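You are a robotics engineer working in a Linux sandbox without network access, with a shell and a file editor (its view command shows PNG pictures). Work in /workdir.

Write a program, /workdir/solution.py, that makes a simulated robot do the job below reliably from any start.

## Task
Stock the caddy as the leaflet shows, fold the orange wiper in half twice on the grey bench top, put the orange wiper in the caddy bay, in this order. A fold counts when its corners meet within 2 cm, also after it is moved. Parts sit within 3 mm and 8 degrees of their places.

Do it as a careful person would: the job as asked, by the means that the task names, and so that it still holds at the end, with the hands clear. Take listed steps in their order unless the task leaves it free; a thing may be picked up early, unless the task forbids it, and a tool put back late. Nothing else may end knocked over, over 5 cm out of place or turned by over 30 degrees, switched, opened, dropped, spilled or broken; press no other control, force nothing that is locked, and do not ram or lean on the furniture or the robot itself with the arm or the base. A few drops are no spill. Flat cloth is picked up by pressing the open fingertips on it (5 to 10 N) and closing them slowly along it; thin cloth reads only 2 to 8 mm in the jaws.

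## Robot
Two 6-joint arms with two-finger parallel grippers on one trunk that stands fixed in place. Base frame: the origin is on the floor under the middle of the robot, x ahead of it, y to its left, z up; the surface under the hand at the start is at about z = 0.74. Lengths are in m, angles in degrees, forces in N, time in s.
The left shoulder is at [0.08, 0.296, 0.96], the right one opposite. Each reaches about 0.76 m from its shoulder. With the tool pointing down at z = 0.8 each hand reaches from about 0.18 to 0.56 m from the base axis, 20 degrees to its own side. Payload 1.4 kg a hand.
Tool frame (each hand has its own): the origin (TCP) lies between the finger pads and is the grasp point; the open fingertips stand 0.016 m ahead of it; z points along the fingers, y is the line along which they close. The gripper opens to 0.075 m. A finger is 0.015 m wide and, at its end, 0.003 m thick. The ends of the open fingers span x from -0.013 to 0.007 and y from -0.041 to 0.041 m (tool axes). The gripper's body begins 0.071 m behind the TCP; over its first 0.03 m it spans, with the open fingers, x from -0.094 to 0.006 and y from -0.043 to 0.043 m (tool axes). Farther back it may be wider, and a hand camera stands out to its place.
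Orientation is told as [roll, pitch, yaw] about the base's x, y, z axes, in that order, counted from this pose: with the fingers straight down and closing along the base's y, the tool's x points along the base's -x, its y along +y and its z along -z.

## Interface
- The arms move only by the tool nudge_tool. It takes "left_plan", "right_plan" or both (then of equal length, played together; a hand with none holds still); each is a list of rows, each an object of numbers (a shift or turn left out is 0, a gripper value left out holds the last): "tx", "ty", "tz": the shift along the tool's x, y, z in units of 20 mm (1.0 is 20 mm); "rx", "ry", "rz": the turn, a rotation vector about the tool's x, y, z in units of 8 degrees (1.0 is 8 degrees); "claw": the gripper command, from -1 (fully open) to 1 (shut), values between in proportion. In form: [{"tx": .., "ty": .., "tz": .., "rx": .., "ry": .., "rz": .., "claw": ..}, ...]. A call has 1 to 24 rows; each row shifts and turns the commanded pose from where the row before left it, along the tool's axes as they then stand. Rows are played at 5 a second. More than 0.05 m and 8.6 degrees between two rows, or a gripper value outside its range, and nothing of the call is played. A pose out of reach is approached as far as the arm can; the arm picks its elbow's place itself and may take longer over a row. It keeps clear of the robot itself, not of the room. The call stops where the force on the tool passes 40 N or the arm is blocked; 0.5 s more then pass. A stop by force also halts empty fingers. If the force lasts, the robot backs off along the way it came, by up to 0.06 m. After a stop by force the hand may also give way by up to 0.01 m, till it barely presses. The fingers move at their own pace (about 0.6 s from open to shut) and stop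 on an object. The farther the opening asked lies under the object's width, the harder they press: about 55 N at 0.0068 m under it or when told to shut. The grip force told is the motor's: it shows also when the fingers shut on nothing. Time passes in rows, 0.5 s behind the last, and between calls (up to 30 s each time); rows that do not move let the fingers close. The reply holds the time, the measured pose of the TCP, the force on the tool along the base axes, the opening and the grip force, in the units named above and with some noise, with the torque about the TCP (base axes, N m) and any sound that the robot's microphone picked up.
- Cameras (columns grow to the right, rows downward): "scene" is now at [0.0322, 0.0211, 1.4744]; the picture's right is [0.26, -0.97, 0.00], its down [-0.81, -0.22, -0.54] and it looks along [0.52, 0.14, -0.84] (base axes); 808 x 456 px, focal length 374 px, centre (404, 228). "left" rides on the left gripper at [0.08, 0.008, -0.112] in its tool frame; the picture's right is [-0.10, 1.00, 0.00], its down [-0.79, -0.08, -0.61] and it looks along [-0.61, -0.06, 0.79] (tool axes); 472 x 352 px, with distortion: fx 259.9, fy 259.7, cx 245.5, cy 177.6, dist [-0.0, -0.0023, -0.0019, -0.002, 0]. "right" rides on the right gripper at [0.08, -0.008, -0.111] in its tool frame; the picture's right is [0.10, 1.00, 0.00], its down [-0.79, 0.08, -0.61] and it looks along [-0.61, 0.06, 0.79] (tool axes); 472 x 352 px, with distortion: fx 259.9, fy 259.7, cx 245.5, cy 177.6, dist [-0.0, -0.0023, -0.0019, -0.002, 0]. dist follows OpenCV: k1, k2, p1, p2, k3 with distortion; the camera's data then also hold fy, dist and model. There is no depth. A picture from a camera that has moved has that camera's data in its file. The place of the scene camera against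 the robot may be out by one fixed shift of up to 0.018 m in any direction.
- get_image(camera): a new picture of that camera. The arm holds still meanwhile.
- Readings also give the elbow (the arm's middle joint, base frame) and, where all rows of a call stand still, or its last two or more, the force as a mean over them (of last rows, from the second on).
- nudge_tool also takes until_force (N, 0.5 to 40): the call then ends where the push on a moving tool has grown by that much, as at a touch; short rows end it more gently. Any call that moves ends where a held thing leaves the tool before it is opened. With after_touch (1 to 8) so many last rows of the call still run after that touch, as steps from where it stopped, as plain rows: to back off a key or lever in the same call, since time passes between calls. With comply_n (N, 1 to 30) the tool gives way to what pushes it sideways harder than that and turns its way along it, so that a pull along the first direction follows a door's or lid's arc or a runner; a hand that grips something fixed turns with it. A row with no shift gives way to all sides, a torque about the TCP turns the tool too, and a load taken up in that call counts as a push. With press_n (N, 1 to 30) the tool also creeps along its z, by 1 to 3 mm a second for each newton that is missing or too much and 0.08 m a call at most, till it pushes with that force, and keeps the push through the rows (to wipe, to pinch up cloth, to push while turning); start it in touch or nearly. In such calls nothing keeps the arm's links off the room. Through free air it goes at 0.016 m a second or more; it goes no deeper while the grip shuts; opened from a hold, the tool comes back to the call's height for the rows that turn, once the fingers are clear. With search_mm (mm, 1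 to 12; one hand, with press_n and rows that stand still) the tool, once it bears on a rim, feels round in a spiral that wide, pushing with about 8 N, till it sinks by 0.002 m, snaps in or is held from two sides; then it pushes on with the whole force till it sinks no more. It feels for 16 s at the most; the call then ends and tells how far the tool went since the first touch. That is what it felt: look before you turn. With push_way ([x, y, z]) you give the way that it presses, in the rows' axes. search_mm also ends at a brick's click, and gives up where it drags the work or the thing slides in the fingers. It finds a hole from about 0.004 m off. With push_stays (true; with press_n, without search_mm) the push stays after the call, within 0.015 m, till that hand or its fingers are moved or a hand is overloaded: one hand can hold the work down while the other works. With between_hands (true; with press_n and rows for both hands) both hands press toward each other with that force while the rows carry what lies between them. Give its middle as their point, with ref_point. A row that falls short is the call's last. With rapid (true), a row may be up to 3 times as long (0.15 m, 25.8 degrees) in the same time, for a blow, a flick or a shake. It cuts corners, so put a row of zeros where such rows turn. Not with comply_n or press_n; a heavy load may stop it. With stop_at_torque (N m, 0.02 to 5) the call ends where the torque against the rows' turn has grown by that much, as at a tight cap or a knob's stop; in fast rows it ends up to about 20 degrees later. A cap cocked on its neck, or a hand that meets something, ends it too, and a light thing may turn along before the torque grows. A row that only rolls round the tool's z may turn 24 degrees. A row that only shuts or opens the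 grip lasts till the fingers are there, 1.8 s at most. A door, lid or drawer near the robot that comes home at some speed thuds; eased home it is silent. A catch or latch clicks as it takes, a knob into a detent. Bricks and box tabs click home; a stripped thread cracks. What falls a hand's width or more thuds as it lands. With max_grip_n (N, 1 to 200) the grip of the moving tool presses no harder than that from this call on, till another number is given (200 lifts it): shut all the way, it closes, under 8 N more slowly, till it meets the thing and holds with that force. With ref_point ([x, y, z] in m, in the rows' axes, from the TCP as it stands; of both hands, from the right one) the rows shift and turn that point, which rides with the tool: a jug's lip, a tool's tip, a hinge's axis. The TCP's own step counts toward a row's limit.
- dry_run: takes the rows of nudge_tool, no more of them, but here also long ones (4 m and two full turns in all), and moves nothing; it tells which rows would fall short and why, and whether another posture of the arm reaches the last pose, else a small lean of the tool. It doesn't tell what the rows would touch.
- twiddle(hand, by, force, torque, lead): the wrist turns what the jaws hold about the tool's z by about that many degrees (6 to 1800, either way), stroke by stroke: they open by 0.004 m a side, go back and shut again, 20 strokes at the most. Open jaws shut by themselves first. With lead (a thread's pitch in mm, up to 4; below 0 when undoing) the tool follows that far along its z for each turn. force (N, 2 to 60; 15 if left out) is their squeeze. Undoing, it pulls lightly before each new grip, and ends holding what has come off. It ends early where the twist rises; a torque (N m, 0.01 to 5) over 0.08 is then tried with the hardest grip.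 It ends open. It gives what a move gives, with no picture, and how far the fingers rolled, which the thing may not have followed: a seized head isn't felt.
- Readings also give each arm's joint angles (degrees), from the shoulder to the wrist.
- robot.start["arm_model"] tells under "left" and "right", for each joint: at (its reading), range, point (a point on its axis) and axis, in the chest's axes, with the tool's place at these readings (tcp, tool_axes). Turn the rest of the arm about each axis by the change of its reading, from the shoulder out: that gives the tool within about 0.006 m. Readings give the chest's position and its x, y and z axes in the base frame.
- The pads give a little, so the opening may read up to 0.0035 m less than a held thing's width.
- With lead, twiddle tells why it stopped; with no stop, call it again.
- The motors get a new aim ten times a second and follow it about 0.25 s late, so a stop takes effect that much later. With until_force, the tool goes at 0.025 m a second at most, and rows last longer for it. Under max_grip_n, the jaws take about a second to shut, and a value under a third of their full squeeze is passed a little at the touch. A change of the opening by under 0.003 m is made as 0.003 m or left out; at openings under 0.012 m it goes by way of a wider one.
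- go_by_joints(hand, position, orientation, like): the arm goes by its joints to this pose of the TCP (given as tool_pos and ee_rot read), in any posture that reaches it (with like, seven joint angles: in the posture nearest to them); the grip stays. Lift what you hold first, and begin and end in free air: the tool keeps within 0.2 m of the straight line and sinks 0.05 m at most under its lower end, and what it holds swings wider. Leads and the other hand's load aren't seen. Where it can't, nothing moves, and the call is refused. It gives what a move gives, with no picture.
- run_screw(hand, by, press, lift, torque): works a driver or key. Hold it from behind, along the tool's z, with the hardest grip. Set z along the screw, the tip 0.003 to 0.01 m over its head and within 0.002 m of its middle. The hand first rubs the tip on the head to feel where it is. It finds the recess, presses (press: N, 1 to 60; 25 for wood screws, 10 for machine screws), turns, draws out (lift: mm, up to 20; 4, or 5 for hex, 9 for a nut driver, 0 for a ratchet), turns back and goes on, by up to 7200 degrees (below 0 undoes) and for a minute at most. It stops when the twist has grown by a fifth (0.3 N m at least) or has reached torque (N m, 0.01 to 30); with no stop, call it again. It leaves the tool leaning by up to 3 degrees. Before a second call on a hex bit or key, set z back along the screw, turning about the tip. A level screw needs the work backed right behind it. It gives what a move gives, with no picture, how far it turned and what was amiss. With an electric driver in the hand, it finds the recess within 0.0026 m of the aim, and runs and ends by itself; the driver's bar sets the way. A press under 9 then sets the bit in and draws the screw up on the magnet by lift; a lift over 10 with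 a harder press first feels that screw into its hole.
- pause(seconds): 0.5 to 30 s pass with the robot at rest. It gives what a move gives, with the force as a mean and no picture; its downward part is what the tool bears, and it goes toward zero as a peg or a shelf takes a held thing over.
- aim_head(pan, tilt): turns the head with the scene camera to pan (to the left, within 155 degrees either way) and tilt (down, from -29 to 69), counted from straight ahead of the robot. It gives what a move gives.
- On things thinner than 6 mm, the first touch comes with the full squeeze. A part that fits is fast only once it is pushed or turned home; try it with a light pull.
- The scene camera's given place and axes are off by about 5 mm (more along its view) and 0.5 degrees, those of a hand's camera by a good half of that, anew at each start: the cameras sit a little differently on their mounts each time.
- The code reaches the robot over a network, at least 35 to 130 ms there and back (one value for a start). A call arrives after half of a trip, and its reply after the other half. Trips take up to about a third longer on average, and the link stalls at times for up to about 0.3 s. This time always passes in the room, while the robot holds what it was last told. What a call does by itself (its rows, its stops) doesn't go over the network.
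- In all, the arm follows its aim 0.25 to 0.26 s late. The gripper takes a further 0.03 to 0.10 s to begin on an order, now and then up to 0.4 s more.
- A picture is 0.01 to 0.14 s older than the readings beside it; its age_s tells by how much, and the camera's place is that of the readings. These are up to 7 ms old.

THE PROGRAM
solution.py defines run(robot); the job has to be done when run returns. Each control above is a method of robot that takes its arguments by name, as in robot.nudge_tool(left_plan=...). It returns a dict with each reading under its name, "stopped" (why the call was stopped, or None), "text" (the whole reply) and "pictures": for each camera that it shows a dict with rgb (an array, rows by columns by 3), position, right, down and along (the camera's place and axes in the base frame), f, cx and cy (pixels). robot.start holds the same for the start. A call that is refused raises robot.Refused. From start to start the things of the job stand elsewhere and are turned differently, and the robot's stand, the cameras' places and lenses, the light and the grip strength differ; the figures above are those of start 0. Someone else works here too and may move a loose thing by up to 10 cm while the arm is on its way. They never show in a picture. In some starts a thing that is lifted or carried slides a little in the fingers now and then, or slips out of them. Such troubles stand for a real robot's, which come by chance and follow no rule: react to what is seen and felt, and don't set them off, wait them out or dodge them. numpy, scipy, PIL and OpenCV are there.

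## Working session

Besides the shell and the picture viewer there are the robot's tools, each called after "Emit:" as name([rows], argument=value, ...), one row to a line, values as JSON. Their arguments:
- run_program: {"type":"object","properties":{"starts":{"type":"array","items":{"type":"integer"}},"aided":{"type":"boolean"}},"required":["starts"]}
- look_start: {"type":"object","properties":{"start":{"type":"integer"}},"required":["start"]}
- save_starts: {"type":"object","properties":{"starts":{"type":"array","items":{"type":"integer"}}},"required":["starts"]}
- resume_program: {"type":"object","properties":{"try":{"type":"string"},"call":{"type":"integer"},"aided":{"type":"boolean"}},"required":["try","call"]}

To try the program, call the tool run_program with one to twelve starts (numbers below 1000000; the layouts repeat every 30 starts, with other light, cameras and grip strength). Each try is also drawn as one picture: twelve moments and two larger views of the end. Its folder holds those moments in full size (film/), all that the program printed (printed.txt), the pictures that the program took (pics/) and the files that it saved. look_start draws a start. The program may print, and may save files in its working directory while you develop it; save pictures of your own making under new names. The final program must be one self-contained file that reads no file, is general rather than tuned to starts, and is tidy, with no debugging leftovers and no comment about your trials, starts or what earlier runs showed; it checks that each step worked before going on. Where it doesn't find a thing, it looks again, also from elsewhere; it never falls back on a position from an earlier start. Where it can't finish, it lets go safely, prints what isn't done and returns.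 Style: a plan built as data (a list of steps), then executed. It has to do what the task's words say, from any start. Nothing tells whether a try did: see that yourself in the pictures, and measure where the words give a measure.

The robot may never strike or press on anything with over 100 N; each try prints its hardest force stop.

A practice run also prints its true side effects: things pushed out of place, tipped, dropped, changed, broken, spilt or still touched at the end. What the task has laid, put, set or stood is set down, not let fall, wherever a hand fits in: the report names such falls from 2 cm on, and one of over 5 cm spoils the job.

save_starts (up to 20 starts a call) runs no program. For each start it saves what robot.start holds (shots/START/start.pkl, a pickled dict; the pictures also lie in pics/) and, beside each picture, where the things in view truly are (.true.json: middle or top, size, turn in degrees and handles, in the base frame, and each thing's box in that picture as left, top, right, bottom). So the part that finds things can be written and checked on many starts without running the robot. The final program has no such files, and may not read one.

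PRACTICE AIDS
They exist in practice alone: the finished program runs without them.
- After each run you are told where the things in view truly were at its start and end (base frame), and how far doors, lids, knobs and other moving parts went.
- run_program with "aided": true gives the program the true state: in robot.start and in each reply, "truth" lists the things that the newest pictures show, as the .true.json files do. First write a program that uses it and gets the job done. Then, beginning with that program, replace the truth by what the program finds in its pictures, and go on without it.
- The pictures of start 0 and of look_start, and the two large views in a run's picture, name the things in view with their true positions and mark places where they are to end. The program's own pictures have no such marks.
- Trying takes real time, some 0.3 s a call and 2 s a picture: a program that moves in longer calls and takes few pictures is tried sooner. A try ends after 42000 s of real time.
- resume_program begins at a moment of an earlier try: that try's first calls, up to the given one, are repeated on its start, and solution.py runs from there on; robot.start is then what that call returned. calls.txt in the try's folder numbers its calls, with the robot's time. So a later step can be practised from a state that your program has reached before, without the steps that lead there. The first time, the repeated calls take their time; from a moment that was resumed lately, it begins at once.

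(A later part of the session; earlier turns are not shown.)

```bash
cd /workdir/dev; cat > fit5.py <<'E'
from lib import *
import glob,pickle
for run,h in (('037_start25','right'),('037_start10','left')):
    log=pickle.load(open(glob.glob(f'../runs/{run}/s*_log.pkl')[0],'rb'))['log']
    qc=np.array([joints_at(h,l['cmd'][h]) for l in log]); q=np.array([joints_at(h,l['read'][h]) for l in log]); qr=np.array([np.delete(l['reply'][f'{h}_joint angles'],2) for l in log]); t=np.array([l['reply']['time'] for l in log])
    print(run,h,'q-qr',(q-qr).mean(0),(q-qr)[:54].std(0))
    for i in range(2,26): print(i,round(t[i]-t[i-1],1),'dc',np.round(qc[i]-qc[i-1],2)[1:4],'dq',np.round(q[i]-q[i-1],2)[1:4],'e',np.round(qc[i]-q[i],2)[1:4],'e2',np.round(qc[i]-qr[i],2)[1:4])
E
python3 fit5.py
```

```text
037_start25 right q-qr [ 0.0092 -0.0432  0.0006  0.0459  0.0041  0.0143] [0.0331 0.0372 0.0602 0.0501 0.0436 0.039 ]
2 1.3 dc [-2.98  4.22 -3.37] dq [-1.95  3.73 -2.77] e [-0.47 -0.04 -0.21] e2 [-0.44 -0.12 -0.08]
3 0.8 dc [-0.17  0.68 -0.98] dq [-0.23  0.52 -1.14] e [-0.4   0.13 -0.05] e2 [-0.41  0.06  0.04]
4 0.8 dc [-1.97  1.14  2.06] dq [-1.53  0.79  2.01] e [-0.84  0.48  0.01] e2 [-0.88  0.4   0.1 ]
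5 1.6 dc [ 5.11 -6.04  2.29] dq [ 3.54 -4.89  1.8 ] e [ 0.73 -0.67  0.5 ] e2 [ 0.63 -0.64  0.49]
6 0.8 dc [0.04 0.16 0.1 ] dq [ 0.05 -0.06  0.11] e [ 0.72 -0.45  0.49] e2 [ 0.67 -0.48  0.6 ]
7 0.8 dc [-1.    0.02  0.56] dq [-0.05 -0.06  1.05] e [-0.23 -0.37  0.  ] e2 [-0.23 -0.36  0.06]
8 1.4 dc [-1.37  0.73  1.12] dq [-0.92  0.1   1.15] e [-0.67  0.27 -0.02] e2 [-0.7   0.28 -0.02]
9 0.7 dc [ 2.33 -0.92 -1.79] dq [ 1.27 -0.42 -1.55] e [ 0.39 -0.23 -0.26] e2 [ 0.33 -0.34 -0.21]
10 1.4 dc [-0.34  3.91 -3.95] dq [-0.05  3.15 -3.96] e [ 0.1   0.54 -0.25] e2 [-0.    0.57 -0.15]
11 0.8 dc [-0.23  1.35 -0.98] dq [ 0.02  1.19 -0.83] e [-0.15  0.7  -0.39] e2 [-0.23  0.72 -0.43]
12 1.4 dc [-3.75  2.27 -1.34] dq [-3.07  2.32 -1.47] e [-0.82  0.65 -0.27] e2 [-0.89  0.59 -0.17]
13 1.3 dc [ 4.32 -7.53  6.27] dq [ 2.86 -6.51  5.71] e [ 0.64 -0.36  0.29] e2 [ 0.63 -0.34  0.29]
14 1.6 dc [ 1.04 -3.11  0.79] dq [ 1.02 -3.02  0.97] e [ 0.66 -0.45  0.11] e2 [ 0.67 -0.55  0.19]
15 1.6 dc [-5.28  7.62 -3.66] dq [-3.84  6.84 -3.28] e [-0.77  0.33 -0.27] e2 [-0.8   0.28 -0.18]
16 0.7 dc [-6.28  3.73 -2.87] dq [-6.32  3.41 -2.78] e [-0.73  0.66 -0.35] e2 [-0.68  0.51 -0.24]
17 1.6 dc [10.51 -8.25  5.74] dq [ 9.32 -7.3   5.2 ] e [ 0.47 -0.28  0.19] e2 [ 0.43 -0.24  0.19]
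18 0.8 dc [ 0.51 -0.87  0.32] dq [ 0.64 -0.89  0.44] e [ 0.33 -0.27  0.07] e2 [ 0.34 -0.31  0.12]
19 0.9 dc [ 0.23  1.07 -1.74] dq [ 0.22  0.13 -1.29] e [ 0.33  0.68 -0.38] e2 [ 0.27  0.66 -0.32]
20 0.9 dc [ 3.82 -1.28 -1.25] dq [ 3.39  0.02 -1.63] e [ 0.76 -0.62 -0.  ] e2 [ 0.69 -0.62  0.03]
21 1.6 dc [-4.55  1.08  2.66] dq [-3.   -0.2   2.67] e [-0.79  0.66 -0.01] e2 [-0.87  0.56  0.09]
22 1.4 dc [ 0.45 -0.44 -0.05] dq [ 0.01  0.01 -0.02] e [-0.36  0.21 -0.03] e2 [-0.42  0.12  0.05]
23 1.3 dc [-1.03  1.32 -0.6 ] dq [-0.75  1.28 -0.66] e [-0.64  0.25  0.02] e2 [-0.65  0.25  0.04]
24 0.8 dc [-1.87  0.84  0.28] dq [-1.89  0.5   0.56] e [-0.62  0.59 -0.25] e2 [-0.72  0.59 -0.17]
25 0.8 dc [ 2.45 -1.73  0.37] dq [ 1.43 -1.15  0.26] e [ 0.4   0.01 -0.14] e2 [ 0.33 -0.04 -0.11]
037_start10 left q-qr [-0.0043 -0.0221 -0.0249  0.0588 -0.01    0.0068] [0.0301 0.0569 0.0702 0.0654 0.0423 0.0421]
2 1.4 dc [-1.45  5.18 -5.2 ] dq [-1.72  5.32 -5.04] e [-0.86  0.42 -0.38] e2 [-0.84  0.3  -0.31]
3 0.8 dc [-0.36  0.4  -0.11] dq [-0.63  0.61 -0.38] e [-0.59  0.21 -0.11] e2 [-0.6   0.2  -0.02]
4 0.8 dc [ 0.91  6.14 -7.85] dq [ 0.1   5.82 -7.64] e [ 0.23  0.53 -0.32] e2 [ 0.21  0.43 -0.27]
5 1.6 dc [  0.9  -11.72  13.16] dq [  0.87 -11.22  12.73] e [0.26 0.03 0.11] e2 [ 0.31 -0.09  0.18]
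6 0.7 dc [ 0.06 -0.13  0.08] dq [ 0.1  -0.32  0.23] e [ 0.22  0.22 -0.04] e2 [0.27 0.08 0.07]
7 0.8 dc [ 0.95 -1.53  0.38] dq [ 0.86 -1.11  0.08] e [ 0.3  -0.2   0.26] e2 [ 0.32 -0.24  0.24]
8 1.3 dc [ 4.42 -3.11 -3.37] dq [ 4.14 -2.74 -2.91] e [ 0.58 -0.57 -0.2 ] e2 [ 0.53 -0.65 -0.13]
9 0.9 dc [-5.42  4.77  2.91] dq [-4.01  3.71  2.59] e [-0.83  0.49  0.12] e2 [-0.79  0.41  0.28]
10 1.3 dc [ 4.72 -4.6  -1.91] dq [ 3.25 -3.67 -1.52] e [ 0.63 -0.44 -0.28] e2 [ 0.53 -0.38 -0.33]
11 0.8 dc [ 3.09 -5.04  2.36] dq [ 2.95 -4.76  1.65] e [ 0.77 -0.72  0.43] e2 [ 0.82 -0.82  0.53]
12 1.4 dc [-7.06  9.   -2.46] dq [-5.41  8.   -2.07] e [-0.87  0.27  0.04] e2 [-0.94  0.27  0.06]
13 1.3 dc [-0.75  0.64  2.02] dq [-0.96  0.5   1.8 ] e [-0.66  0.41  0.26] e2 [-0.69  0.31  0.38]
14 1.6 dc [ 7.17 -2.98 -7.31] dq [ 5.7  -1.71 -6.72] e [ 0.81 -0.86 -0.33] e2 [ 0.78 -0.87 -0.32]
15 1.4 dc [-0.96 -2.16  0.25] dq [ 0.09 -2.56 -0.  ] e [-0.25 -0.46 -0.08] e2 [-0.28 -0.53  0.02]
16 0.7 dc [-1.89  6.18 -6.59] dq [-1.24  5.32 -6.11] e [-0.9   0.4  -0.57] e2 [-0.88  0.25 -0.37]
17 1.6 dc [-4.31 -1.03 13.65] dq [-4.07 -0.41 12.84] e [-1.14 -0.23  0.25] e2 [-1.09 -0.29  0.38]
18 0.7 dc [ 2.5  -2.76  1.92] dq [ 0.71 -2.7   1.74] e [ 0.64 -0.29  0.43] e2 [ 0.61 -0.35  0.5 ]
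19 0.9 dc [-0.01 -0.44  0.89] dq [ 0.22 -0.37  0.93] e [ 0.42 -0.37  0.4 ] e2 [ 0.4  -0.39  0.5 ]
20 1.0 dc [  7.89 -13.53   7.95] dq [  7.41 -12.82   7.76] e [ 0.9  -1.08  0.59] e2 [ 0.89 -1.02  0.65]
21 1.5 dc [-10.38  16.73 -10.77] dq [-8.5  15.02 -9.85] e [-0.99  0.64 -0.33] e2 [-0.89  0.51 -0.22]
22 1.4 dc [-0.01 -0.38 -0.05] dq [-0.25  0.11 -0.35] e [-0.74  0.15 -0.03] e2 [-0.8   0.14  0.03]
23 1.3 dc [ 1.38 -2.37  1.06] dq [ 0.1  -1.22  0.34] e [ 0.54 -1.    0.68] e2 [ 0.59 -1.13  0.79]
24 0.8 dc [ 1.05 -1.3  -0.12] dq [ 0.83 -1.58  0.23] e [ 0.76 -0.72  0.33] e2 [ 0.84 -0.83  0.47]
25 0.7 dc [-2.43  4.05 -0.88] dq [-0.79  3.4  -0.71] e [-0.88 -0.07  0.15] e2 [-0.99  0.01  0.18]
```

```bash
cd /workdir/dev
cp src/60_wiper.py old_wiper3.py; python3 - <<'E'
s=open('src/10_arm.py').read()
a=s.index("                moved = (np.abs(arm.angles"); b=s.index('        return reply["stopped"]\n\n    def glide')
s=s[:a]+'''                moved = (np.abs(arm.angles - before[hand]) > 0.1) & (np.abs(arm.lag) >= FRICTION)
                lag = np.clip(joints_at(hand, arm.command) - arm.angles, -1.6 * FRICTION, 1.6 * FRICTION)
                arm.rebase(lag + 0.25 * moved * (np.sign(arm.lag) * FRICTION - lag))
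'''+s[b:]
s=s.replace('''            if off:
                self.move(off, **options)''','''            if off:
                halves = {hand: [blend(self.arms[hand].pose, way[0], 0.6)] + way for hand, way in off.items()}
                self.move(halves, **options)''')
open('src/10_arm.py','w').write(s)
s=open('src/60_wiper.py').read()
s=s[:s.index('# ---------------------------------------------------------------- handling the wiper')]
s=s.replace('''        near = [corner.point for corner in self.corners if np.linalg.norm((corner.point - point)[:2]) < 0.03]
        if not near:
            raise Trouble("a corner of the wiper is not where it was")
        return min(near, key=lambda corner: np.linalg.norm(corner - point))''','''        near = [corner for corner in self.corners if np.linalg.norm((corner.point - point)[:2]) < 0.035]
        if not near:
            raise Trouble("a corner of the wiper is not where it was")
        return min(near, key=lambda corner: np.linalg.norm(corner.point - point))''')
open('src/60_wiper.py','w').write(s)
open('src/62_handling.py','w').write('''# ---------------------------------------------------------------- handling the wiper

PINCH_OPENING = 0.036
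PLY = 0.0018


@dataclass
class Pinch:
    """A grip on flat cloth: the place between the fingertips and the way from one of them to the other.

    With plies, the first fingertip stands on the bench beyond a hem and pushes that many plies up
    against the second, which stays where it is. Without, both draw the top ply into a pleat.
    """

    place: np.ndarray
    way: np.ndarray
    plies: int = 0
    cost: float = 0.0

    def moved(self, motion):
        return replace(self, place=carry(motion, self.place), way=motion[:3, :3] @ self.way)

    def pose(self, upright, opening=PINCH_OPENING):
        """The hand's pose at an opening, given its axes with level jaws."""
        stack = self.plies * PLY
        roll = min((stack + 0.0006) / max(opening, 0.001), 0.24) if self.plies else 0
        axes = Rotation.from_rotvec(np.cross(self.way, UP) * roll).as_matrix() @ upright
        inward = self.way * (PINCH_OPENING - opening) / 2 if self.plies else 0
        return at_tip(self.place + inward + UP * max(stack - PLY, 0) / 2, axes)


@dataclass
class Hold:
    """A hand's pinch and its axes, with level jaws, for taking it."""

    pinch: Pinch
    axes: np.ndarray
    cost: float

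    def pose(self, opening=PINCH_OPENING):
        return self.pinch.pose(self.axes, opening)


def taking(start, turn, end):
    """The level motion that takes one point to another and turns about it."""
    return pose_of(end) @ turn_about_z(turn) @ pose_of(-start)


def tips(rig, hands=SIDE):
    return {hand: tip_of(rig.arms[hand].pose) for hand in hands}


def holds_for(room, hand, pinch):
    """The ways in which a hand can take a pinch."""
    holds = [Hold(pinch, tool_axes(heading, lean), pinch.cost + (lean / 25) ** 2
                  + (wrapped(heading - heading_of(pinch.place - arm_root(hand))) / 60) ** 2)
             for heading in heading_of(pinch.way) + np.array([-90, 90]) for lean in range(-20, 56, 5)]
    poses = np.array([[hold.pose(), hold.pose(0), shifted(hold.pose(), 0.04 * UP)] for hold in holds])
    points, axes = poses[..., :3, 3], poses[..., :3, :3]
    fits = in_reach(hand, points, axes, spare=0.015, room=7).all(1)
    crowded = crowding(room.clearance(arm_balls(hand, points, axes, PINCH_OPENING)).min(1), 0.015)
    return [replace(hold, cost=hold.cost + more) for hold, fit, more in zip(holds, fits, crowded) if fit and more < 100]


def choose_holds(room, pinches):
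    """The cheapest hold for each hand, out of several pinches, that keeps the arms apart."""
    options = {hand: sorted((hold for pinch in some for hold in holds_for(room, hand, pinch)),
                            key=lambda hold: hold.cost)[:40] for hand, some in pinches.items()}
    for holds in sorted(product(*options.values()), key=lambda holds: sum(hold.cost for hold in holds)):
        if len(holds) == 1 or balls_apart(*(balls_at(hand, hold.pose()) for hand, hold in zip(options, holds))) > 0.045:
            dbg('chosen', [(round(h.cost, 1), round(heading_of(-h.axes[:, 0])), round(np.degrees(np.arcsin(-h.axes[2, 0]))), h.pinch.place[:2]) for h in holds])  #dbg
            return dict(zip(options, holds))
    raise Trouble("the hands cannot take the wiper where it lies")


def hover_over(rig, room, holds, height):
    travel(rig, room, {hand: shifted(hold.pose(), height * UP) for hand, hold in holds.items()}, opening=PINCH_OPENING)


def close_on(rig, holds):
    """Press the fingertips on the cloth and close them along it; returns where they have ended."""
    weights = {hand: 4.0 if hold.pinch.plies else 8.0 for hand, hold in holds.items()}
    rig.settle({hand: shifted(hold.pose(), 0.009 * UP) for hand, hold in holds.items()}, within=0.002, step=0.02)
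    rig.press({hand: [shifted(hold.pose(), z * UP) for z in (0.006, 0.003, 0.001, 0, 0)] for hand, hold in holds.items()},
              {hand: [-share * weights[hand] * UP for share in (0, 0, 0, 0.5, 1)] for hand in holds})
    dbg('touch', {hand: (np.round(1e3 * (tips(rig)[hand] - tip_of(hold.pose())), 1), rig.arms[hand].force) for hand, hold in holds.items()})  #dbg
    [rig.look(hand) for hand in holds]  #dbg
    rises = {hand: UP * np.clip((tips(rig)[hand] - tip_of(hold.pose()))[2], -0.004, 0.03) for hand, hold in holds.items()}
    for _ in range(3):
        opening = max(rig.arms[hand].opening for hand in holds)
        openings = np.linspace(opening, 0, int(opening / 0.0035) + 2)[1:]
        ways = {hand: [shifted(hold.pose(each), rises[hand]) for each in openings] for hand, hold in holds.items()}
        forces = {hand: [weights[hand] * (hold.pinch.way * min(0.55, 30 * each) * bool(hold.pinch.plies) - UP)
                         for each in openings] for hand, hold in holds.items()}
        if not rig.press(ways, forces, dict.fromkeys(holds, openings), rest=2):
            break
    ends = tips(rig, holds)
    dbg('closed', {hand: (np.round(1e3 * (ends[hand] - tip_of(hold.pose(0))), 1), rig.arms[hand].opening) for hand, hold in holds.items()})  #dbg
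    [rig.look(hand) for hand in holds]; W('closed')  #dbg
    rig.shift(dict.fromkeys(holds, 0.025 * UP), step=0.013)
    if min(rig.arms[hand].opening for hand in holds) < 0.001:
        raise Trouble("the fingers did not catch the wiper")
    return ends


def lead_wiper(rig, room, tracks, ends=None, step=0.025, **options):
    """Lead fingertips along equally long lists of points while the hands turn toward end axes."""
    wishes = {}
    for hand, track in tracks.items():
        start = rig.arms[hand].pose
        end = at_tip(track[-1], ends[hand] if ends else start[:3, :3])
        shares = np.arange(1, len(track) + 1) / len(track)
        wishes[hand] = [at_tip(point, turning(hand, start, end, share)) for point, share in zip(track, shares)]
    follow(rig, room, wishes, step=step, **options)
    if any(rig.arms[hand].opening < 0.0008 for hand in tracks):
        raise Trouble("the wiper slipped out of the fingers")


def line(start, end, count):
    return np.linspace(start, end, count + 1)[1:]


def release(rig, outward, stroke=0.035):
    """Open the jaws, then smooth the freed hem down with the inner fingertips, and rise."""
    ways, openings = {}, np.r_[0.008, 0.014, np.full(6, 0.02)]
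    for hand, way in outward.items():
        pose = rig.arms[hand].pose
        across = pose[:3, 1] * np.sign(pose[:3, 1] @ way)
        lifts = np.maximum(-across[2] * openings, 0)
        runs = np.r_[0, 0, np.linspace(0, stroke, 6)]
        ways[hand] = [shifted(pose, across * opening / 2 + lift * UP + way * run)
                      for opening, lift, run in zip(openings, lifts, runs)]
    rig.play({hand: [rig.arms[hand].as_read(pose) for pose in way] for hand, way in ways.items()},
             dict.fromkeys(ways, openings))
    [rig.look(hand) for hand in ways]  #dbg
    rig.shift(dict.fromkeys(ways, 0.04 * UP), step=0.02)


def park(rig, room, hands=SIDE):
    travel(rig, room, {hand: park_pose(hand) for hand in hands})


''')
open('src/66_folding.py','w').write('''# ---------------------------------------------------------------- folding the wiper

CLIP_INSET = 0.028
CLIP_ASIDE = 0.016


def hem_frame(corner, inward):
    """The directions of a corner's two hems: the one nearer to inward first."""
    first, second = sorted(corner.ways, key=lambda way: -way @ inward)
    return unit(first - second * (first @ second)), second


def clip_at(corner, inward, plies):
    way, along = hem_frame(corner, inward)
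    return Pinch(corner.point + along * CLIP_ASIDE + way * (CLIP_INSET - PINCH_OPENING / 2), way, plies)


def clip_hem(rig, room, corners, inward, plies):
    """Take a hem at both its corners; returns the holds and the fingertips' offsets from the corners."""
    holds = choose_holds(room, {hand: [clip_at(corner, inward, plies)] for hand, corner in corners.items()})
    hover_over(rig, room, holds, 0.05)
    seen = {hand: Outline(rig.look(hand)).corner_near(corner.point) for hand, corner in corners.items()}
    dbg('corners', {hand: (corners[hand].point[:2], seen[hand].point[:2]) for hand in seen})  #dbg
    holds = {hand: replace(hold, pinch=hold.pinch.moved(pose_of(seen[hand].point - corners[hand].point)))
             for hand, hold in holds.items()}
    ends = close_on(rig, holds)
    return holds, {hand: at_height(ends[hand] - seen[hand].point, 0) for hand in holds}


def fold_over(rig, room, outline, toward, plies, sides):
    """Take one hem and lay it on the opposite one; sides tells at which side each hand takes it."""
    corners = {hand: outline.corner_near(outline.farthest(toward + 135 * side)) for hand, side in sides.items()}
    along = unit(corners["left"].point - corners["right"].point) * sides["left"]
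    way = np.cross(along, UP)
    holds, offsets = clip_hem(rig, room, corners, way, plies)
    starts = {hand: corner.point + offsets[hand] for hand, corner in corners.items()}
    axes = {hand: hold.axes for hand, hold in holds.items()}

    def through(*stations):
        return {hand: [start + ahead * way + up * UP for ahead, up in stations] for hand, start in starts.items()}

    lead_wiper(rig, room, through((0, 0.05), (-0.01, 0.10), (-0.02, 0.14), (-0.028, 0.18)), axes)
    rig.look('scene'); [rig.look(hand) for hand in holds]; W('top')  #dbg
    lead_wiper(rig, room, through((-0.025, 0.14), (-0.01, 0.105), (0.02, 0.07), (0.05, 0.045)), axes)
    W('hover')  #dbg
    goals = {}
    for hand, corner in corners.items():
        target = Outline(rig.look(hand)).corner_near(corner.point + 0.155 * way)
        goals[hand] = target.point + offsets[hand] - 2 * way * (offsets[hand] @ way)
        dbg('target', hand, target.point[:2], round((target.point - corner.point) @ way, 3), offsets[hand])  #dbg
    height = 2 * plies * PLY + 0.002
    lead_wiper(rig, room, {hand: [goal - 0.025 * way + 0.025 * UP, goal - 0.008 * way + 0.012 * UP, goal + height * UP]
                           for hand, goal in goals.items()}, axes, step=0.012)
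    rig.settle({hand: at_tip(goal + height * UP, rig.arms[hand].pose[:3, :3]) for hand, goal in goals.items()}, within=0.002)
    [rig.look(hand) for hand in holds]; dbg('placed', {hand: np.round(1e3 * (tips(rig)[hand] - goals[hand]), 1) for hand in holds}); W('placed')  #dbg
    release(rig, dict.fromkeys(holds, way))
    [rig.look(hand) for hand in holds]  #dbg
    park(rig, room)


''')
s=open('src/40_room.py').read()
s=s.replace('''def at_tip(tip, axes):
    return pose_of(tip - axes @ FINGER_END, axes)
''','''def tip_in(axes):
    """The lowest point between the fingertips, from the TCP."""
    return axes @ FINGER_END + axes[..., :, 0] * np.clip(-0.1 * axes[..., 2:, 0], 0, 0.007)


def tip_of(pose):
    return pose[:3, 3] + tip_in(pose[:3, :3])


def at_tip(tip, axes):
    return pose_of(tip - tip_in(axes), axes)
''').replace("points = carry(wish, FINGER_END) - axes @ FINGER_END","points = tip_of(wish) - tip_in(axes)").replace("carry(start, FINGER_END), carry(end, FINGER_END)","tip_of(start), tip_of(end)")
open('src/40_room.py','w').write(s)
E
cat > c15.py <<'E'
def run(robot):
    rig,caddy=dev_setup(robot,park=False); room=dev_room(caddy); cx,cy=caddy[:2,3]
    travel(rig,room,{k:park_pose(k) for k in SIDE},opening=0.04)
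    o=survey(rig,'flat'); fold_over(rig,room,o,-90,1,{'left':-1,'right':1})
    o=survey(rig,'strip'); fold_over(rig,room,o,0,2,{'left':1,'right':-1})
    o=survey(rig,'square')
E
python3 build.py c15.py 25; grep -h "flat\|wiper" ../runs/034_start25/log.txt | head -2 | cut -c1-300; python3 - <<'E'
import sys; sys.path.insert(0,'/workdir/dev')
from lib import *
p=Pinch(np.array([.4,0,.742]),level(0),2); P=p.pose(tool_axes(90,30)); print([carry(P,FINGER_END+[0.007,s*0.018,0]) for s in(-1,1)])
E
```

```text
[511s c1 t182.5] flat 0.0848 [([0.268, -0.387], 97, [0.204, 0.22], 0.003), ([0.547, -0.365], 86, [0.288, 0.156], 0.004), ([0.522, -0.074], 95, [0.292, 0.292], 0.002), ([0.231, -0.095], 89, [0.248, 0.292], 0.003)]
[511s c1 t182.5] wiper flat [[0.233, -0.096, 0.744], [0.525, -0.072, 0.743], [0.549, -0.362, 0.741], [0.271, -0.386, 0.741]] 0.96 0.758 sides [0.292 0.293 0.291 0.279]
[array([ 0.4179, -0.    ,  0.745 ]), array([0.3821, 0.    , 0.7408])]
```

```bash
cd /workdir/dev; cat > mock.py <<'E'
from lib import *
import lib
class MockRig(Rig):
    def __init__(s):
        s.arms={h:Arm(h) for h in SIDE}; s.log=[]
        for h,a in s.arms.items(): a.force=np.zeros(3); a.opening=0.003; s.put(h,park_pose(h))
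    def put(s,h,g): a=s.arms[h]; a.angles=a.aim=joints_at(h,g); a.read=pose_at(h,a.aim)
    def play(s,ways,*a,**k):
        for goals in zip(*ways.values()):
            for h,g in zip(ways,goals): s.put(h,g)
            s.log.append({h:a.read for h,a in s.arms.items()})
    def look(s,c): pass
def desc(p):
    z=p[:3,2]; return f"tip{np.round(tip_of(p),2)} hd{heading_of(-p[:3,0]):.0f} tilt{np.degrees(np.arccos(-z[2])):.0f}>{heading_of(z):.0f}"
def report(rig,room,every=3):
    worst=[9,9,9]
    for i,l in enumerate(rig.log):
        b={h:balls_at(h,p,0.01) for h,p in l.items()}; sp=[solve_arm(h,p[:3,3],p[:3,:3])[1] for h,p in l.items()]; cl=[room.clearance(b[h]) for h in l]; g=balls_apart(*b.values()); worst=np.minimum(worst,[min(sp),min(cl),g])
        if every and (i%every==0 or i==len(rig.log)-1): print(i,'|'.join(desc(p)+f" sp{s:.3f} cl{c:.3f}" for p,s,c in zip(l.values(),sp,cl)),f"gap{g:.3f}")
    print('rows',len(rig.log),'worst spare,clear,gap',worst); rig.log=[]
lib.W=lambda *a:None
class FakeOutline:
    def __init__(s,x0,x1,y0,y1):
        P=np.array([[x0,y0,WIPER_Z],[x1,y0,WIPER_Z],[x1,y1,WIPER_Z],[x0,y1,WIPER_Z]]); s.points=P; s.middle=P.mean(0)
        s.corners=[Corner(P[i],unit(np.array([P[(i+1)%4]-P[i],P[i-1]-P[i]])),np.array([.3,.3]),0) for i in range(4)]
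    farthest=Outline.farthest; corner_near=Outline.corner_near
class Echo:
    def __init__(s,v): pass
    def corner_near(s,p): return Corner(p,None,None,0)
def quiet(keep=('chosen',)):
    lib.dbg=lambda *a:print(*a) if a[0] in keep or (a[0]=='track' and a[-1]>100) else None
E
cat > f2.py <<'E'
from mock import *
quiet(); lib.Outline=Echo
for cx,cy,x0,y1 in ((.348,.055,.235,-.08),(.348,.055,.26,-.11),(.498,.055,.335,-.11),(.448,.205,.285,.04)):
    print('----',cx,cy); room=dev_room(pose_of([cx,cy,.74])); rig=MockRig()
    for o,args in ((FakeOutline(x0,x0+.295,y1-.295,y1),(-90,1,{'left':-1,'right':1})),(FakeOutline(x0,x0+.295,y1-.155,y1-.01),(0,2,{'left':1,'right':-1}))):
        try: fold_over(rig,room,o,*args)
        except Trouble as e: print('TROUBLE',e)
        report(rig,room,0)
E
python3 f2.py 2>&1 | sed 's/np.float64//g; s/array//g' | cut -c1-200
```

```text
---- 0.348 0.055
TROUBLE the hands cannot take the wiper where it lies
rows 0 worst spare,clear,gap [9, 9, 9]
TROUBLE the hands cannot take the wiper where it lies
rows 0 worst spare,clear,gap [9, 9, 9]
---- 0.348 0.055
TROUBLE the hands cannot take the wiper where it lies
rows 0 worst spare,clear,gap [9, 9, 9]
TROUBLE the hands cannot take the wiper where it lies
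rows 0 worst spare,clear,gap [9, 9, 9]
---- 0.498 0.055
chosen [((2.8), 0, 35, ([ 0.351, -0.12 ])), ((2.7), 0, 40, ([ 0.614, -0.12 ]))]
rows 95 worst spare,clear,gap [ 0.     -0.0022  0.0435]
TROUBLE the hands cannot take the wiper where it lies
rows 0 worst spare,clear,gap [9, 9, 9]
---- 0.448 0.205
chosen [((5.2), 0, 25, ([0.301, 0.03 ])), ((2.9), 0, 40, ([0.564, 0.03 ]))]
track left 9 729.0
track left 9 378.3
rows 112 worst spare,clear,gap [ 0.0135 -0.0067  0.039 ]
TROUBLE the hands cannot take the wiper where it lies
rows 0 worst spare,clear,gap [9, 9, 9]
```

```bash
cd /workdir/dev; cat > f3.py <<'E'
from mock import *
def show(room,h,pinch):
    print(h,pinch.place[:2],round(heading_of(pinch.way)))
    for hd in heading_of(pinch.way)+np.array([-90,90]):
        out=[]
        for lean in range(0,56,10):
            p=pinch.pose(tool_axes(hd,lean)); p0=pinch.pose(tool_axes(hd,lean),0); q,sp=solve_arm(h,p[:3,3],p[:3,:3]); m,r=balls_at(h,p,0.036); d=room.distance(m)-r
            out.append(f"{lean}:{'Y' if in_reach(h,p[:3,3],p[:3,:3],0.015,7) else 'n'}{'Y' if in_reach(h,p0[:3,3],p0[:3,:3],0.015,7) else 'n'} sp{sp*1e3:.0f} cl{room.clearance((m,r))*1e3:.0f}@{np.round(m[d.argmin()],2)}".replace(' ',''))
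        if abs(q[5])<130: print('  hd',round(hd),np.round(q),' '.join(out))
for cx,cy,x0,y1 in ((.348,.055,.26,-.11),(.498,.055,.335,-.11)):
    room=dev_room(pose_of([cx,cy,.74])); o=FakeOutline(x0,x0+.295,y1-.295,y1); print('--',cx)
    show(room,'left',clip_at(o.corners[3],level(-90),1)); show(room,'right',clip_at(o.corners[2],level(-90),1))
    o=FakeOutline(x0,x0+.295,y1-.155,y1-.01)
    a,b=clip_at(o.corners[3],level(0),2),clip_at(o.corners[0],level(0),2); show(room,'left',a); show(room,'right',b)
    print([(l,round(balls_apart(balls_at('left',a.pose(tool_axes(-90,l))),balls_at('right',b.pose(tool_axes(90,l)))),3)) for l in range(20,50,5)])
E
python3 f3.py | cut -c1-260
```

```text
-- 0.348
left [ 0.276 -0.12 ] -90
  hd 0 [ 75.  47. 100.  13. 137.  68.] 0:YYsp55cl-40@[0.190.091.1] 10:YYsp75cl-46@[0.20.061.09] 20:YYsp96cl-44@[0.20.021.08] 30:YYsp113cl-39@[0.21-0.051.03] 40:YYsp128cl-24@[0.18-0.051.02] 50:YYsp138cl-20@[0.17-0.10.92]
right [ 0.539 -0.12 ] -90
  hd 0 [ 27.  45. 110. -21. 113.  16.] 0:nnsp-24cl-27@[0.62-0.150.84] 10:nnsp11cl-17@[0.61-0.150.85] 20:YYsp54cl2@[0.59-0.140.84] 30:YYsp95cl20@[0.58-0.140.85] 40:YYsp135cl22@[0.49-0.080.82] 50:YYsp171cl10@[0.5-0.080.84]
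left [ 0.27  -0.136] 0
  hd -90 [ 60.  40. 121. -29.  71. -25.] 0:YYsp22cl-41@[0.19-0.041.03] 10:YYsp57cl-36@[0.19-0.011.06] 20:YYsp99cl-45@[0.2-0.021.05] 30:YYsp140cl-46@[0.20.011.05] 40:YYsp177cl-44@[0.20.041.05] 50:YYsp210cl-44@[0.20.061.03]
right [ 0.27  -0.249] 0
  hd 90 [ -16.   22.  149.   21.   41. -115.] 0:YYsp329cl47@[0.25-0.210.95] 10:YYsp343cl48@[0.24-0.230.95] 20:YYsp352cl46@[0.24-0.260.95] 30:YYsp352cl44@[0.25-0.30.95] 40:YYsp342cl37@[0.22-0.240.87] 50:nnsp320cl11@[0.22-0.260.87]
[(20, np.float64(-0.021)), (25, np.float64(-0.003)), (30, np.float64(0.015)), (35, np.float64(0.034)), (40, np.float64(0.053)), (45, np.float64(0.072))]
-- 0.498
left [ 0.351 -0.12 ] -90
  hd 0 [ 66.  50.  95.   6. 133.  56.] 0:nYsp11cl-26@[0.33-0.031.01] 10:YYsp34cl-24@[0.33-0.061.02] 20:YYsp61cl4@[0.3-0.051.02] 30:YYsp84cl19@[0.38-0.080.86] 40:YYsp105cl19@[0.36-0.080.87] 50:YYsp123cl9@[0.34-0.080.87]
right [ 0.614 -0.12 ] -90
  hd 0 [ 23.  55.  88. -10. 110.  13.] 0:nnsp-95cl21@[0.62-0.080.83] 10:nnsp-59cl20@[0.65-0.080.84] 20:nnsp-16cl20@[0.63-0.080.84] 30:YYsp27cl19@[0.65-0.080.86] 40:YYsp68cl19@[0.62-0.080.87] 50:YYsp104cl10@[0.6-0.080.87]
left [ 0.345 -0.136] 0
  hd -90 [ 51.  46. 108. -19.  65. -32.] 0:nnsp-9cl-6@[0.34-0.050.88] 10:YYsp25cl-10@[0.34-0.040.86] 20:YYsp63cl-12@[0.34-0.020.84] 30:YYsp101cl-15@[0.34-0.0.82] 40:YYsp135cl-18@[0.350.010.8] 50:YYsp165cl-21@[0.350.020.77]
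right [ 0.345 -0.249] 0
  hd 90 [ -12.   30.  133.   25.   40. -109.] 0:YYsp261cl47@[0.37-0.170.84] 10:YYsp272cl48@[0.37-0.180.85] 20:YYsp279cl46@[0.28-0.271.04] 30:YYsp279cl44@[0.29-0.31.04] 40:YYsp270cl37@[0.3-0.321.03] 50:YYsp254cl11@[0.3-0.260.87]
[(20, np.float64(-0.021)), (25, np.float64(-0.003)), (30, np.float64(0.015)), (35, np.float64(0.034)), (40, np.float64(0.053)), (45, np.float64(0.072))]
```

```bash
cd /workdir/dev; sed -i 's/pose_of(\[cx,cy,.74\])/pose_of([cx,cy,0])/' f2.py f3.py; python3 - <<'E'
s=open('src/66_folding.py').read()
a=s.index('def clip_at'); b=s.index('def clip_hem')
s=s[:a]+'''def clips_at(corner, inward, plies):
    """Pinches that take a hem beside a corner; those that close square to it cost least."""
    way, along = hem_frame(corner, inward)
    pin = corner.point + along * CLIP_ASIDE + way * CLIP_INSET
    ways = {turn: level(heading_of(way) + turn) for turn in range(-20, 21, 10)}
    return [Pinch(pin - each * PINCH_OPENING / 2, each, plies, (turn / 12) ** 2) for turn, each in ways.items()]


'''+s[b:]
s=s.replace("[clip_at(corner, inward, plies)]","clips_at(corner, inward, plies)").replace("CLIP_ASIDE = 0.016","CLIP_ASIDE = 0.014").replace("CLIP_INSET = 0.028","CLIP_INSET = 0.027")
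open('src/66_folding.py','w').write(s)
E
python3 build.py; python3 f2.py 2>&1 | sed 's/np.float64//g; s/array//g' | cut -c1-200
```

```text
---- 0.348 0.055
chosen [((5.9), -160, 20, ([ 0.2428, -0.0901])), ((3.1), 20, 15, ([ 0.5098, -0.0901]))]
rows 113 worst spare,clear,gap [0.     0.0151 0.0365]
chosen [((2.7), -90, 40, ([ 0.244, -0.104])), ((3.2), 90, 35, ([ 0.244, -0.221]))]
rows 87 worst spare,clear,gap [ 0.0714 -0.0003  0.0461]
---- 0.348 0.055
chosen [((3.8), -180, -5, ([ 0.274, -0.119])), ((1.6), 0, 30, ([ 0.541, -0.119]))]
rows 112 worst spare,clear,gap [-0.      0.006   0.0476]
chosen [((3.4), -90, 45, ([ 0.269, -0.134])), ((3.1), 90, 30, ([ 0.269, -0.251]))]
rows 92 worst spare,clear,gap [0.0729 0.0171 0.0469]
---- 0.498 0.055
chosen [((2.7), -10, 30, ([ 0.3521, -0.1193])), ((1.5), 0, 30, ([ 0.616, -0.119]))]
rows 88 worst spare,clear,gap [0.     0.0131 0.0415]
chosen [((4.5), -100, 40, ([ 0.3443, -0.1309])), ((3.3), -80, -15, ([ 0.3443, -0.2541]))]
rows 91 worst spare,clear,gap [0.0015 0.0009 0.046 ]
---- 0.448 0.205
chosen [((1.3), 0, 20, ([0.299, 0.031])), ((3.4), 10, 40, ([0.5629, 0.0307]))]
rows 89 worst spare,clear,gap [0.0158 0.0175 0.049 ]
TROUBLE the hands cannot take the wiper where it lies
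rows 0 worst spare,clear,gap [9, 9, 9]
```

```bash
cd /workdir/dev; sed -i 's/key=lambda hold: hold.cost)\[:40\]/key=lambda hold: hold.cost)[:120]/' src/62_handling.py; python3 - <<'E'
s=open('src/62_handling.py').read()
s=s.replace("/ 60) ** 2)\n             for heading","/ 75) ** 4)\n             for heading")
open('src/62_handling.py','w').write(s)
s=open('f2.py').read()
s=s.replace("((.348,.055,.235,-.08),(.348,.055,.26,-.11),","((.348,.055,.28,-.11),").replace("report(rig,room,0)","report(rig,room,4 if cx==.498 and args[0] else 0)")
open('f2.py','w').write(s)
E
python3 build.py; python3 f2.py 2>&1 | sed 's/np.float64//g; s/array//g' | cut -c1-200
```

```text
---- 0.348 0.055
chosen [((3.6), -10, 25, ([ 0.2971, -0.1193])), ((2.6), 0, 40, ([ 0.561, -0.119]))]
rows 93 worst spare,clear,gap [ 0.024  -0.0061  0.0397]
chosen [((2.0), -90, 35, ([ 0.289, -0.134])), ((3.7), 90, 40, ([ 0.289, -0.251]))]
rows 90 worst spare,clear,gap [ 0.0905 -0.0035  0.046 ]
---- 0.498 0.055
chosen [((2.3), 0, 35, ([ 0.349, -0.119])), ((1.4), 0, 30, ([ 0.616, -0.119]))]
0 tip[0.29 0.29 1.13] hd-0 tilt55>-0 sp0.161 cl0.081|tip[ 0.29 -0.29  1.13] hd0 tilt55>0 sp0.161 cl0.186 gap0.484
4 tip[0.3  0.2  1.07] hd1 tilt51>-1 sp0.186 cl0.023|tip[ 0.36 -0.25  1.07] hd1 tilt50>-1 sp0.177 cl0.160 gap0.359
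8 tip[0.32 0.11 1.01] hd2 tilt46>-2 sp0.186 cl0.058|tip[ 0.43 -0.21  1.01] hd1 tilt44>-2 sp0.159 cl0.170 gap0.241
12 tip[0.33 0.02 0.96] hd2 tilt42>-3 sp0.156 cl0.064|tip[ 0.51 -0.18  0.96] hd2 tilt39>-3 sp0.112 cl0.193 gap0.138
16 tip[ 0.34 -0.07  0.9 ] hd13 tilt41>-21 sp0.151 cl0.042|tip[ 0.58 -0.14  0.9 ] hd2 tilt37>-5 sp0.056 cl0.116 gap0.088
20 tip[ 0.35 -0.12  0.82] hd8 tilt37>-15 sp0.110 cl0.046|tip[ 0.62 -0.12  0.82] hd2 tilt34>-6 sp0.029 cl0.073 gap0.061
24 tip[ 0.35 -0.12  0.76] hd3 tilt36>-6 sp0.096 cl0.050|tip[ 0.62 -0.12  0.76] hd2 tilt31>-6 sp0.024 cl0.042 gap0.051
28 tip[ 0.35 -0.12  0.75] hd3 tilt36>-6 sp0.097 cl0.047|tip[ 0.62 -0.12  0.75] hd2 tilt31>-6 sp0.025 cl0.040 gap0.053
32 tip[ 0.35 -0.14  0.77] hd10 tilt38>-19 sp0.116 cl0.047|tip[ 0.62 -0.14  0.77] hd8 tilt33>-22 sp0.015 cl0.048 gap0.058
36 tip[ 0.35 -0.13  0.83] hd11 tilt38>-20 sp0.115 cl0.046|tip[ 0.62 -0.13  0.83] hd5 tilt38>-11 sp0.040 cl0.080 gap0.064
40 tip[ 0.35 -0.11  0.91] hd18 tilt44>-33 sp0.147 cl0.052|tip[ 0.62 -0.11  0.91] hd1 tilt41>-2 sp0.034 cl0.087 gap0.073
44 tip[ 0.35 -0.12  0.87] hd13 tilt40>-24 sp0.128 cl0.046|tip[ 0.62 -0.12  0.87] hd-0 tilt37>0 sp0.035 cl0.079 gap0.078
48 tip[ 0.35 -0.17  0.8 ] hd7 tilt37>-13 sp0.061 cl0.046|tip[ 0.62 -0.17  0.8 ] hd-0 tilt32>0 sp0.045 cl0.069 gap0.051
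52 tip[ 0.35 -0.21  0.77] hd12 tilt39>-23 sp0.058 cl0.047|tip[ 0.62 -0.21  0.77] hd-0 tilt31>0 sp0.053 cl0.067 gap0.076
56 tip[ 0.35 -0.24  0.76] hd10 tilt43>-13 sp0.028 cl0.041|tip[ 0.62 -0.24  0.75] hd-0 tilt31>0 sp0.058 cl0.059 gap0.069
60 tip[ 0.35 -0.25  0.76] hd10 tilt46>-11 sp0.017 cl0.033|tip[ 0.62 -0.25  0.75] hd-0 tilt31>0 sp0.060 cl0.057 gap0.070
64 tip[ 0.35 -0.27  0.76] hd10 tilt46>-11 sp0.000 cl-0.002|tip[ 0.62 -0.28  0.75] hd-0 tilt31>0 sp0.062 cl0.057 gap0.069
68 tip[ 0.34 -0.27  0.82] hd13 tilt47>-14 sp0.009 cl0.031|tip[ 0.62 -0.28  0.82] hd-0 tilt31>0 sp0.052 cl0.067 gap0.050
72 tip[ 0.34 -0.2   0.9 ] hd19 tilt50>-18 sp0.070 cl0.024|tip[ 0.58 -0.28  0.9 ] hd-0 tilt33>0 sp0.073 cl0.109 gap0.101
76 tip[ 0.33 -0.08  0.96] hd18 tilt51>-15 sp0.150 cl0.042|tip[ 0.51 -0.29  0.96] hd-0 tilt39>-0 sp0.133 cl0.193 gap0.181
80 tip[0.31 0.04 1.01] hd17 tilt53>-12 sp0.197 cl0.059|tip[ 0.43 -0.29  1.01] hd-0 tilt44>-0 sp0.170 cl0.170 gap0.280
84 tip[0.3  0.17 1.07] hd16 tilt54>-9 sp0.201 cl0.013|tip[ 0.36 -0.29  1.07] hd-0 tilt50>-0 sp0.180 cl0.160 gap0.380
88 tip[0.29 0.29 1.13] hd0 tilt55>0 sp0.161 cl0.081|tip[ 0.29 -0.29  1.13] hd-0 tilt55>-0 sp0.161 cl0.186 gap0.484
89 tip[0.29 0.29 1.13] hd0 tilt55>0 sp0.161 cl0.081|tip[ 0.29 -0.29  1.13] hd-0 tilt55>-0 sp0.161 cl0.186 gap0.484
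rows 90 worst spare,clear,gap [-0.     -0.0024  0.0425]
chosen [((2.0), -90, 35, ([ 0.344, -0.134])), ((3.9), 90, 40, ([ 0.344, -0.251]))]
rows 88 worst spare,clear,gap [-0.      0.0277  0.046 ]
---- 0.448 0.205
chosen [((0.8), 0, 20, ([0.299, 0.031])), ((3.3), 10, 40, ([0.5629, 0.0307]))]
rows 89 worst spare,clear,gap [0.0158 0.0175 0.049 ]
chosen [((2.0), -90, 35, ([0.294, 0.016])), ((2.8), 90, 40, ([ 0.294, -0.101]))]
rows 87 worst spare,clear,gap [0.0751 0.0259 0.0459]
```

```bash
cd /workdir/dev; python3 - <<'E'
s=open('src/40_room.py').read()
a=s.index('def follow('); b=s.index('def heading_for')
s=s[:a]+'''def plan_tracks(rig, room, wishes, free_end=True, opening=0.0):
    """Tracks for one hand or both through equally many wished poses."""
    count = len(next(iter(wishes.values())))
    tracks = {hand: [arm.pose] + list(wishes.get(hand, [arm.pose] * count)) for hand, arm in rig.arms.items()}
    for hand in wishes:
        beside = [balls_at(other(hand), pose) for pose in tracks[other(hand)]]
        tracks[hand][1:] = plan_track(room, hand, tracks[hand], beside, max(rig.arms[hand].opening, opening), free_end)
    return {hand: tracks[hand][1:] for hand in wishes}


def follow(rig, room, wishes, free_end=True, **options):
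    tracks = plan_tracks(rig, room, wishes, free_end, options.get("opening") or 0.0)
    stopped = rig.move(tracks, **options)
    if stopped or max(gap(rig.arms[hand].pose, track[-1])[0] for hand, track in tracks.items()) > 0.04:
        raise Trouble(f"a move was cut short ({stopped or 'out of reach'})")


'''+s[b:]
open('src/40_room.py','w').write(s)
s=open('src/62_handling.py').read()
a=s.index('def release('); b=s.index('def park(')
s=s[:a]+'''def release(rig, room, outward, stroke=0.03):
    """Open the jaws, smooth the freed hem down with the inner fingertips and rise."""
    openings = np.r_[0.008, 0.014, np.full(5, 0.018)]
    runs = np.r_[0, 0, np.linspace(0, stroke, 5)] + openings / 2
    wishes = {hand: [shifted(rig.arms[hand].pose, way * run) for run in runs] for hand, way in outward.items()}
    ways = {hand: [rig.arms[hand].as_read(shifted(pose, UP * abs(pose[2, 1]) * opening / 2))
                   for pose, opening in zip(track, openings)] for hand, track in plan_tracks(rig, room, wishes).items()}
    rig.play(ways, dict.fromkeys(ways, openings))
    [rig.look(hand) for hand in ways]  #dbg
    rig.shift(dict.fromkeys(ways, 0.03 * UP), step=0.02)


'''+s[b:]
open('src/62_handling.py','w').write(s)
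s=open('src/66_folding.py').read()
s=s.replace("release(rig, dict","release(rig, room, dict")
open('src/66_folding.py','w').write(s)
s=open('c15.py').read()
s=s.replace("cx,cy=caddy[:2,3]","cx,cy=caddy[:2,3]; room.parts={}")
open('c15.py','w').write(s)
s=open('f2.py').read()
s=s.replace("4 if cx==.498 and args[0] else 0","0").replace("(.348,.055,.28,-.11),","(.348,.055,.235,-.085),(.348,.055,.28,-.11),")
open('f2.py','w').write(s)
E
python3 build.py c15.py 25; python3 f2.py 2>&1 | sed 's/np.float64//g; s/array//g' | cut -c1-200
```

```text
---- 0.348 0.055
chosen [((6.0), -160, 20, ([ 0.2428, -0.0951])), ((3.1), 20, 15, ([ 0.5098, -0.0951]))]
rows 111 worst spare,clear,gap [0.0197 0.0157 0.0373]
chosen [((2.0), -90, 35, ([ 0.244, -0.109])), ((3.2), 90, 40, ([ 0.244, -0.226]))]
rows 86 worst spare,clear,gap [0.1029 0.0205 0.046 ]
---- 0.348 0.055
chosen [((3.6), -10, 25, ([ 0.2971, -0.1193])), ((2.6), 0, 40, ([ 0.561, -0.119]))]
rows 92 worst spare,clear,gap [ 0.0278 -0.0034  0.0397]
chosen [((2.0), -90, 35, ([ 0.289, -0.134])), ((3.7), 90, 40, ([ 0.289, -0.251]))]
rows 95 worst spare,clear,gap [0.0826 0.0166 0.046 ]
---- 0.498 0.055
chosen [((2.3), 0, 35, ([ 0.349, -0.119])), ((1.4), 0, 30, ([ 0.616, -0.119]))]
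rows 89 worst spare,clear,gap [0.0151 0.0132 0.0425]
chosen [((2.0), -90, 35, ([ 0.344, -0.134])), ((3.9), 90, 40, ([ 0.344, -0.251]))]
rows 86 worst spare,clear,gap [0.0133 0.0209 0.046 ]
---- 0.448 0.205
chosen [((0.8), 0, 20, ([0.299, 0.031])), ((3.3), 10, 40, ([0.5629, 0.0307]))]
rows 88 worst spare,clear,gap [0.0158 0.0175 0.0498]
chosen [((2.0), -90, 35, ([0.294, 0.016])), ((2.8), 90, 40, ([ 0.294, -0.101]))]
rows 86 worst spare,clear,gap [0.0803 0.0259 0.0459]
```

Emit:
resume_program(try="025_start25", call=95, aided=true)

```text
start 25: the program ran to its end; ended at 203 s after 16 calls; force stops 0; side effects: none; picture: runs/039_start25/film.png
truly, at the start (base frame, m): oil bottle middle [0.507, 0.265, 0.784], turned -85.0 degrees; spirit bottle middle [0.41, 0.229, 0.778], turned -69.0 degrees; grease pot middle [0.462, 0.385, 0.764], turned 4.0 degrees; polish bottle middle [0.58, 0.252, 0.774], turned -128.0 degrees; swab tube middle [0.555, 0.142, 0.78], turned 46.0 degrees; brass brush middle [0.453, 0.217, 0.781], turned -90.0 degrees; go gauge middle [0.301, 0.254, 0.773], turned -85.0 degrees; loupe middle [0.197, 0.29, 0.761], turned 62.0 degrees; no-go gauge middle [0.254, 0.328, 0.773], turned -67.0 degrees; bristle brush middle [0.225, 0.215, 0.781], turned -93.0 degrees; orange wiper middle [0.373, -0.197, 0.763], its own corners [[0.375, -0.222, 0.741], [0.304, -0.263, 0.741], [0.411, -0.177, 0.748], [0.425, -0.092, 0.741]], 23% lying open; grey bench top top [0.498, -0.16, 0.74], turned -90.0 degrees; caddy bay top [0.298, 0.055, 0.744], turned -90.0 degrees; care caddy middle [0.348, 0.055, 0.752], turned -90.0 degrees; leaflet middle [0.707, -0.02, 0.873], turned -88.0 degrees
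truly, at the end (base frame, m): oil bottle middle [0.507, 0.265, 0.784], turned -85.0 degrees; polish bottle middle [0.58, 0.252, 0.774], turned -128.0 degrees; swab tube middle [0.555, 0.142, 0.78], turned 46.0 degrees; loupe middle [0.197, 0.29, 0.761], turned 62.0 degrees; bristle brush middle [0.225, 0.215, 0.781], turned -93.0 degrees; orange wiper middle [0.393, -0.228, 0.742], its own corners [[0.233, -0.096, 0.744], [0.525, -0.072, 0.743], [0.549, -0.362, 0.741], [0.271, -0.386, 0.741]], 96% lying open; caddy bay top [0.298, 0.055, 0.744], turned -90.0 degrees; leaflet middle [0.707, -0.02, 0.873], turned -88.0 degrees; care caddy middle [0.348, 0.055, 0.752], turned -90.0 degrees
```

```bash
cd /workdir/dev; ./L.sh 039_start25 7 0.62
```

```text
[c2 t185.1] flat 0.0848 [([0.268, -0.387], 97, [0.2, 0.22], 0.003), ([0.547, -0.365], 86, [0.284, 0.156], 0.004), ([0.522, -0.074], 96, [0.292, 0.292], 0.002), ([0.231, -0.095], 89, [0.248, 0.292], 0.004)]
[c2 t185.1] wiper flat [[0.233, -0.096, 0.744], [0.525, -0.072, 0.743], [0.549, -0.362, 0.741], [0.271, -0.386, 0.741]] 0.96 0.758 sides [0.292 0.293 0.291 0.279]
[c2 t185.1] flat fold1 err [0.2925 0.291 ] all 0.4131
[c2 t185.1] chosen [((5.7), -158, 20, ([ 0.2391, -0.1046])), ((3.4), 24, 20, ([ 0.5026, -0.0856]))]
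[c6 t193.7] corners {'left': (([ 0.2309, -0.0948]), ([ 0.2261, -0.0951])), 'right': (([ 0.522 , -0.0741]), ([ 0.524 , -0.0697]))}
[c10 t197.8] touch {'left': (([ 0.3,  6.5, 25.7]), ([0.9, 0.7, 0. ])), 'right': (([1.5, 0.8, 5.6]), ([ 0.4, -0.1,  1. ]))}
[c13 t201.4] closed {'left': (([ 3.7,  6.1, 54.1]), 0.0), 'right': (([ 5. ,  5.9, 15.5]), 0.0)}
[c15 t201.4] wiper closed [[0.233, -0.096, 0.744], [0.525, -0.072, 0.743], [0.549, -0.362, 0.741], [0.271, -0.386, 0.741]] 0.96 0.758 sides [0.292 0.293 0.291 0.279]
[c16 t203.1] Traceback (most recent call last):
  File "solution.py", line 1652, in run
    try: _run(Rec(robot))
         ~~~~^^^^^^^^^^^^
  File "solution.py", line 1646, in run
    o=survey(rig,'flat'); fold_over(rig,room,o,-90,1,{'left':-1,'right':1})
                          ~~~~~~~~~^^^^^^^^^^^^^^^^^^^^^^^^^^^^^^^^^^^^^^^^
  File "solution.py", line 1551, in fold_over
    holds, offsets = clip_hem(rig, room, corners, way, plies)
                     ~~~~~~~~^^^^^^^^^^^^^^^^^^^^^^^^^^^^^^^^
  File "solution.py", line 1542, in clip_hem
    ends = close_on(rig, holds)
  File "solution.py", line 1477, in close_on
    raise Trouble("the fingers did not catch the wiper")
<run_path>.Trouble: the fingers did not catch the wiper
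```

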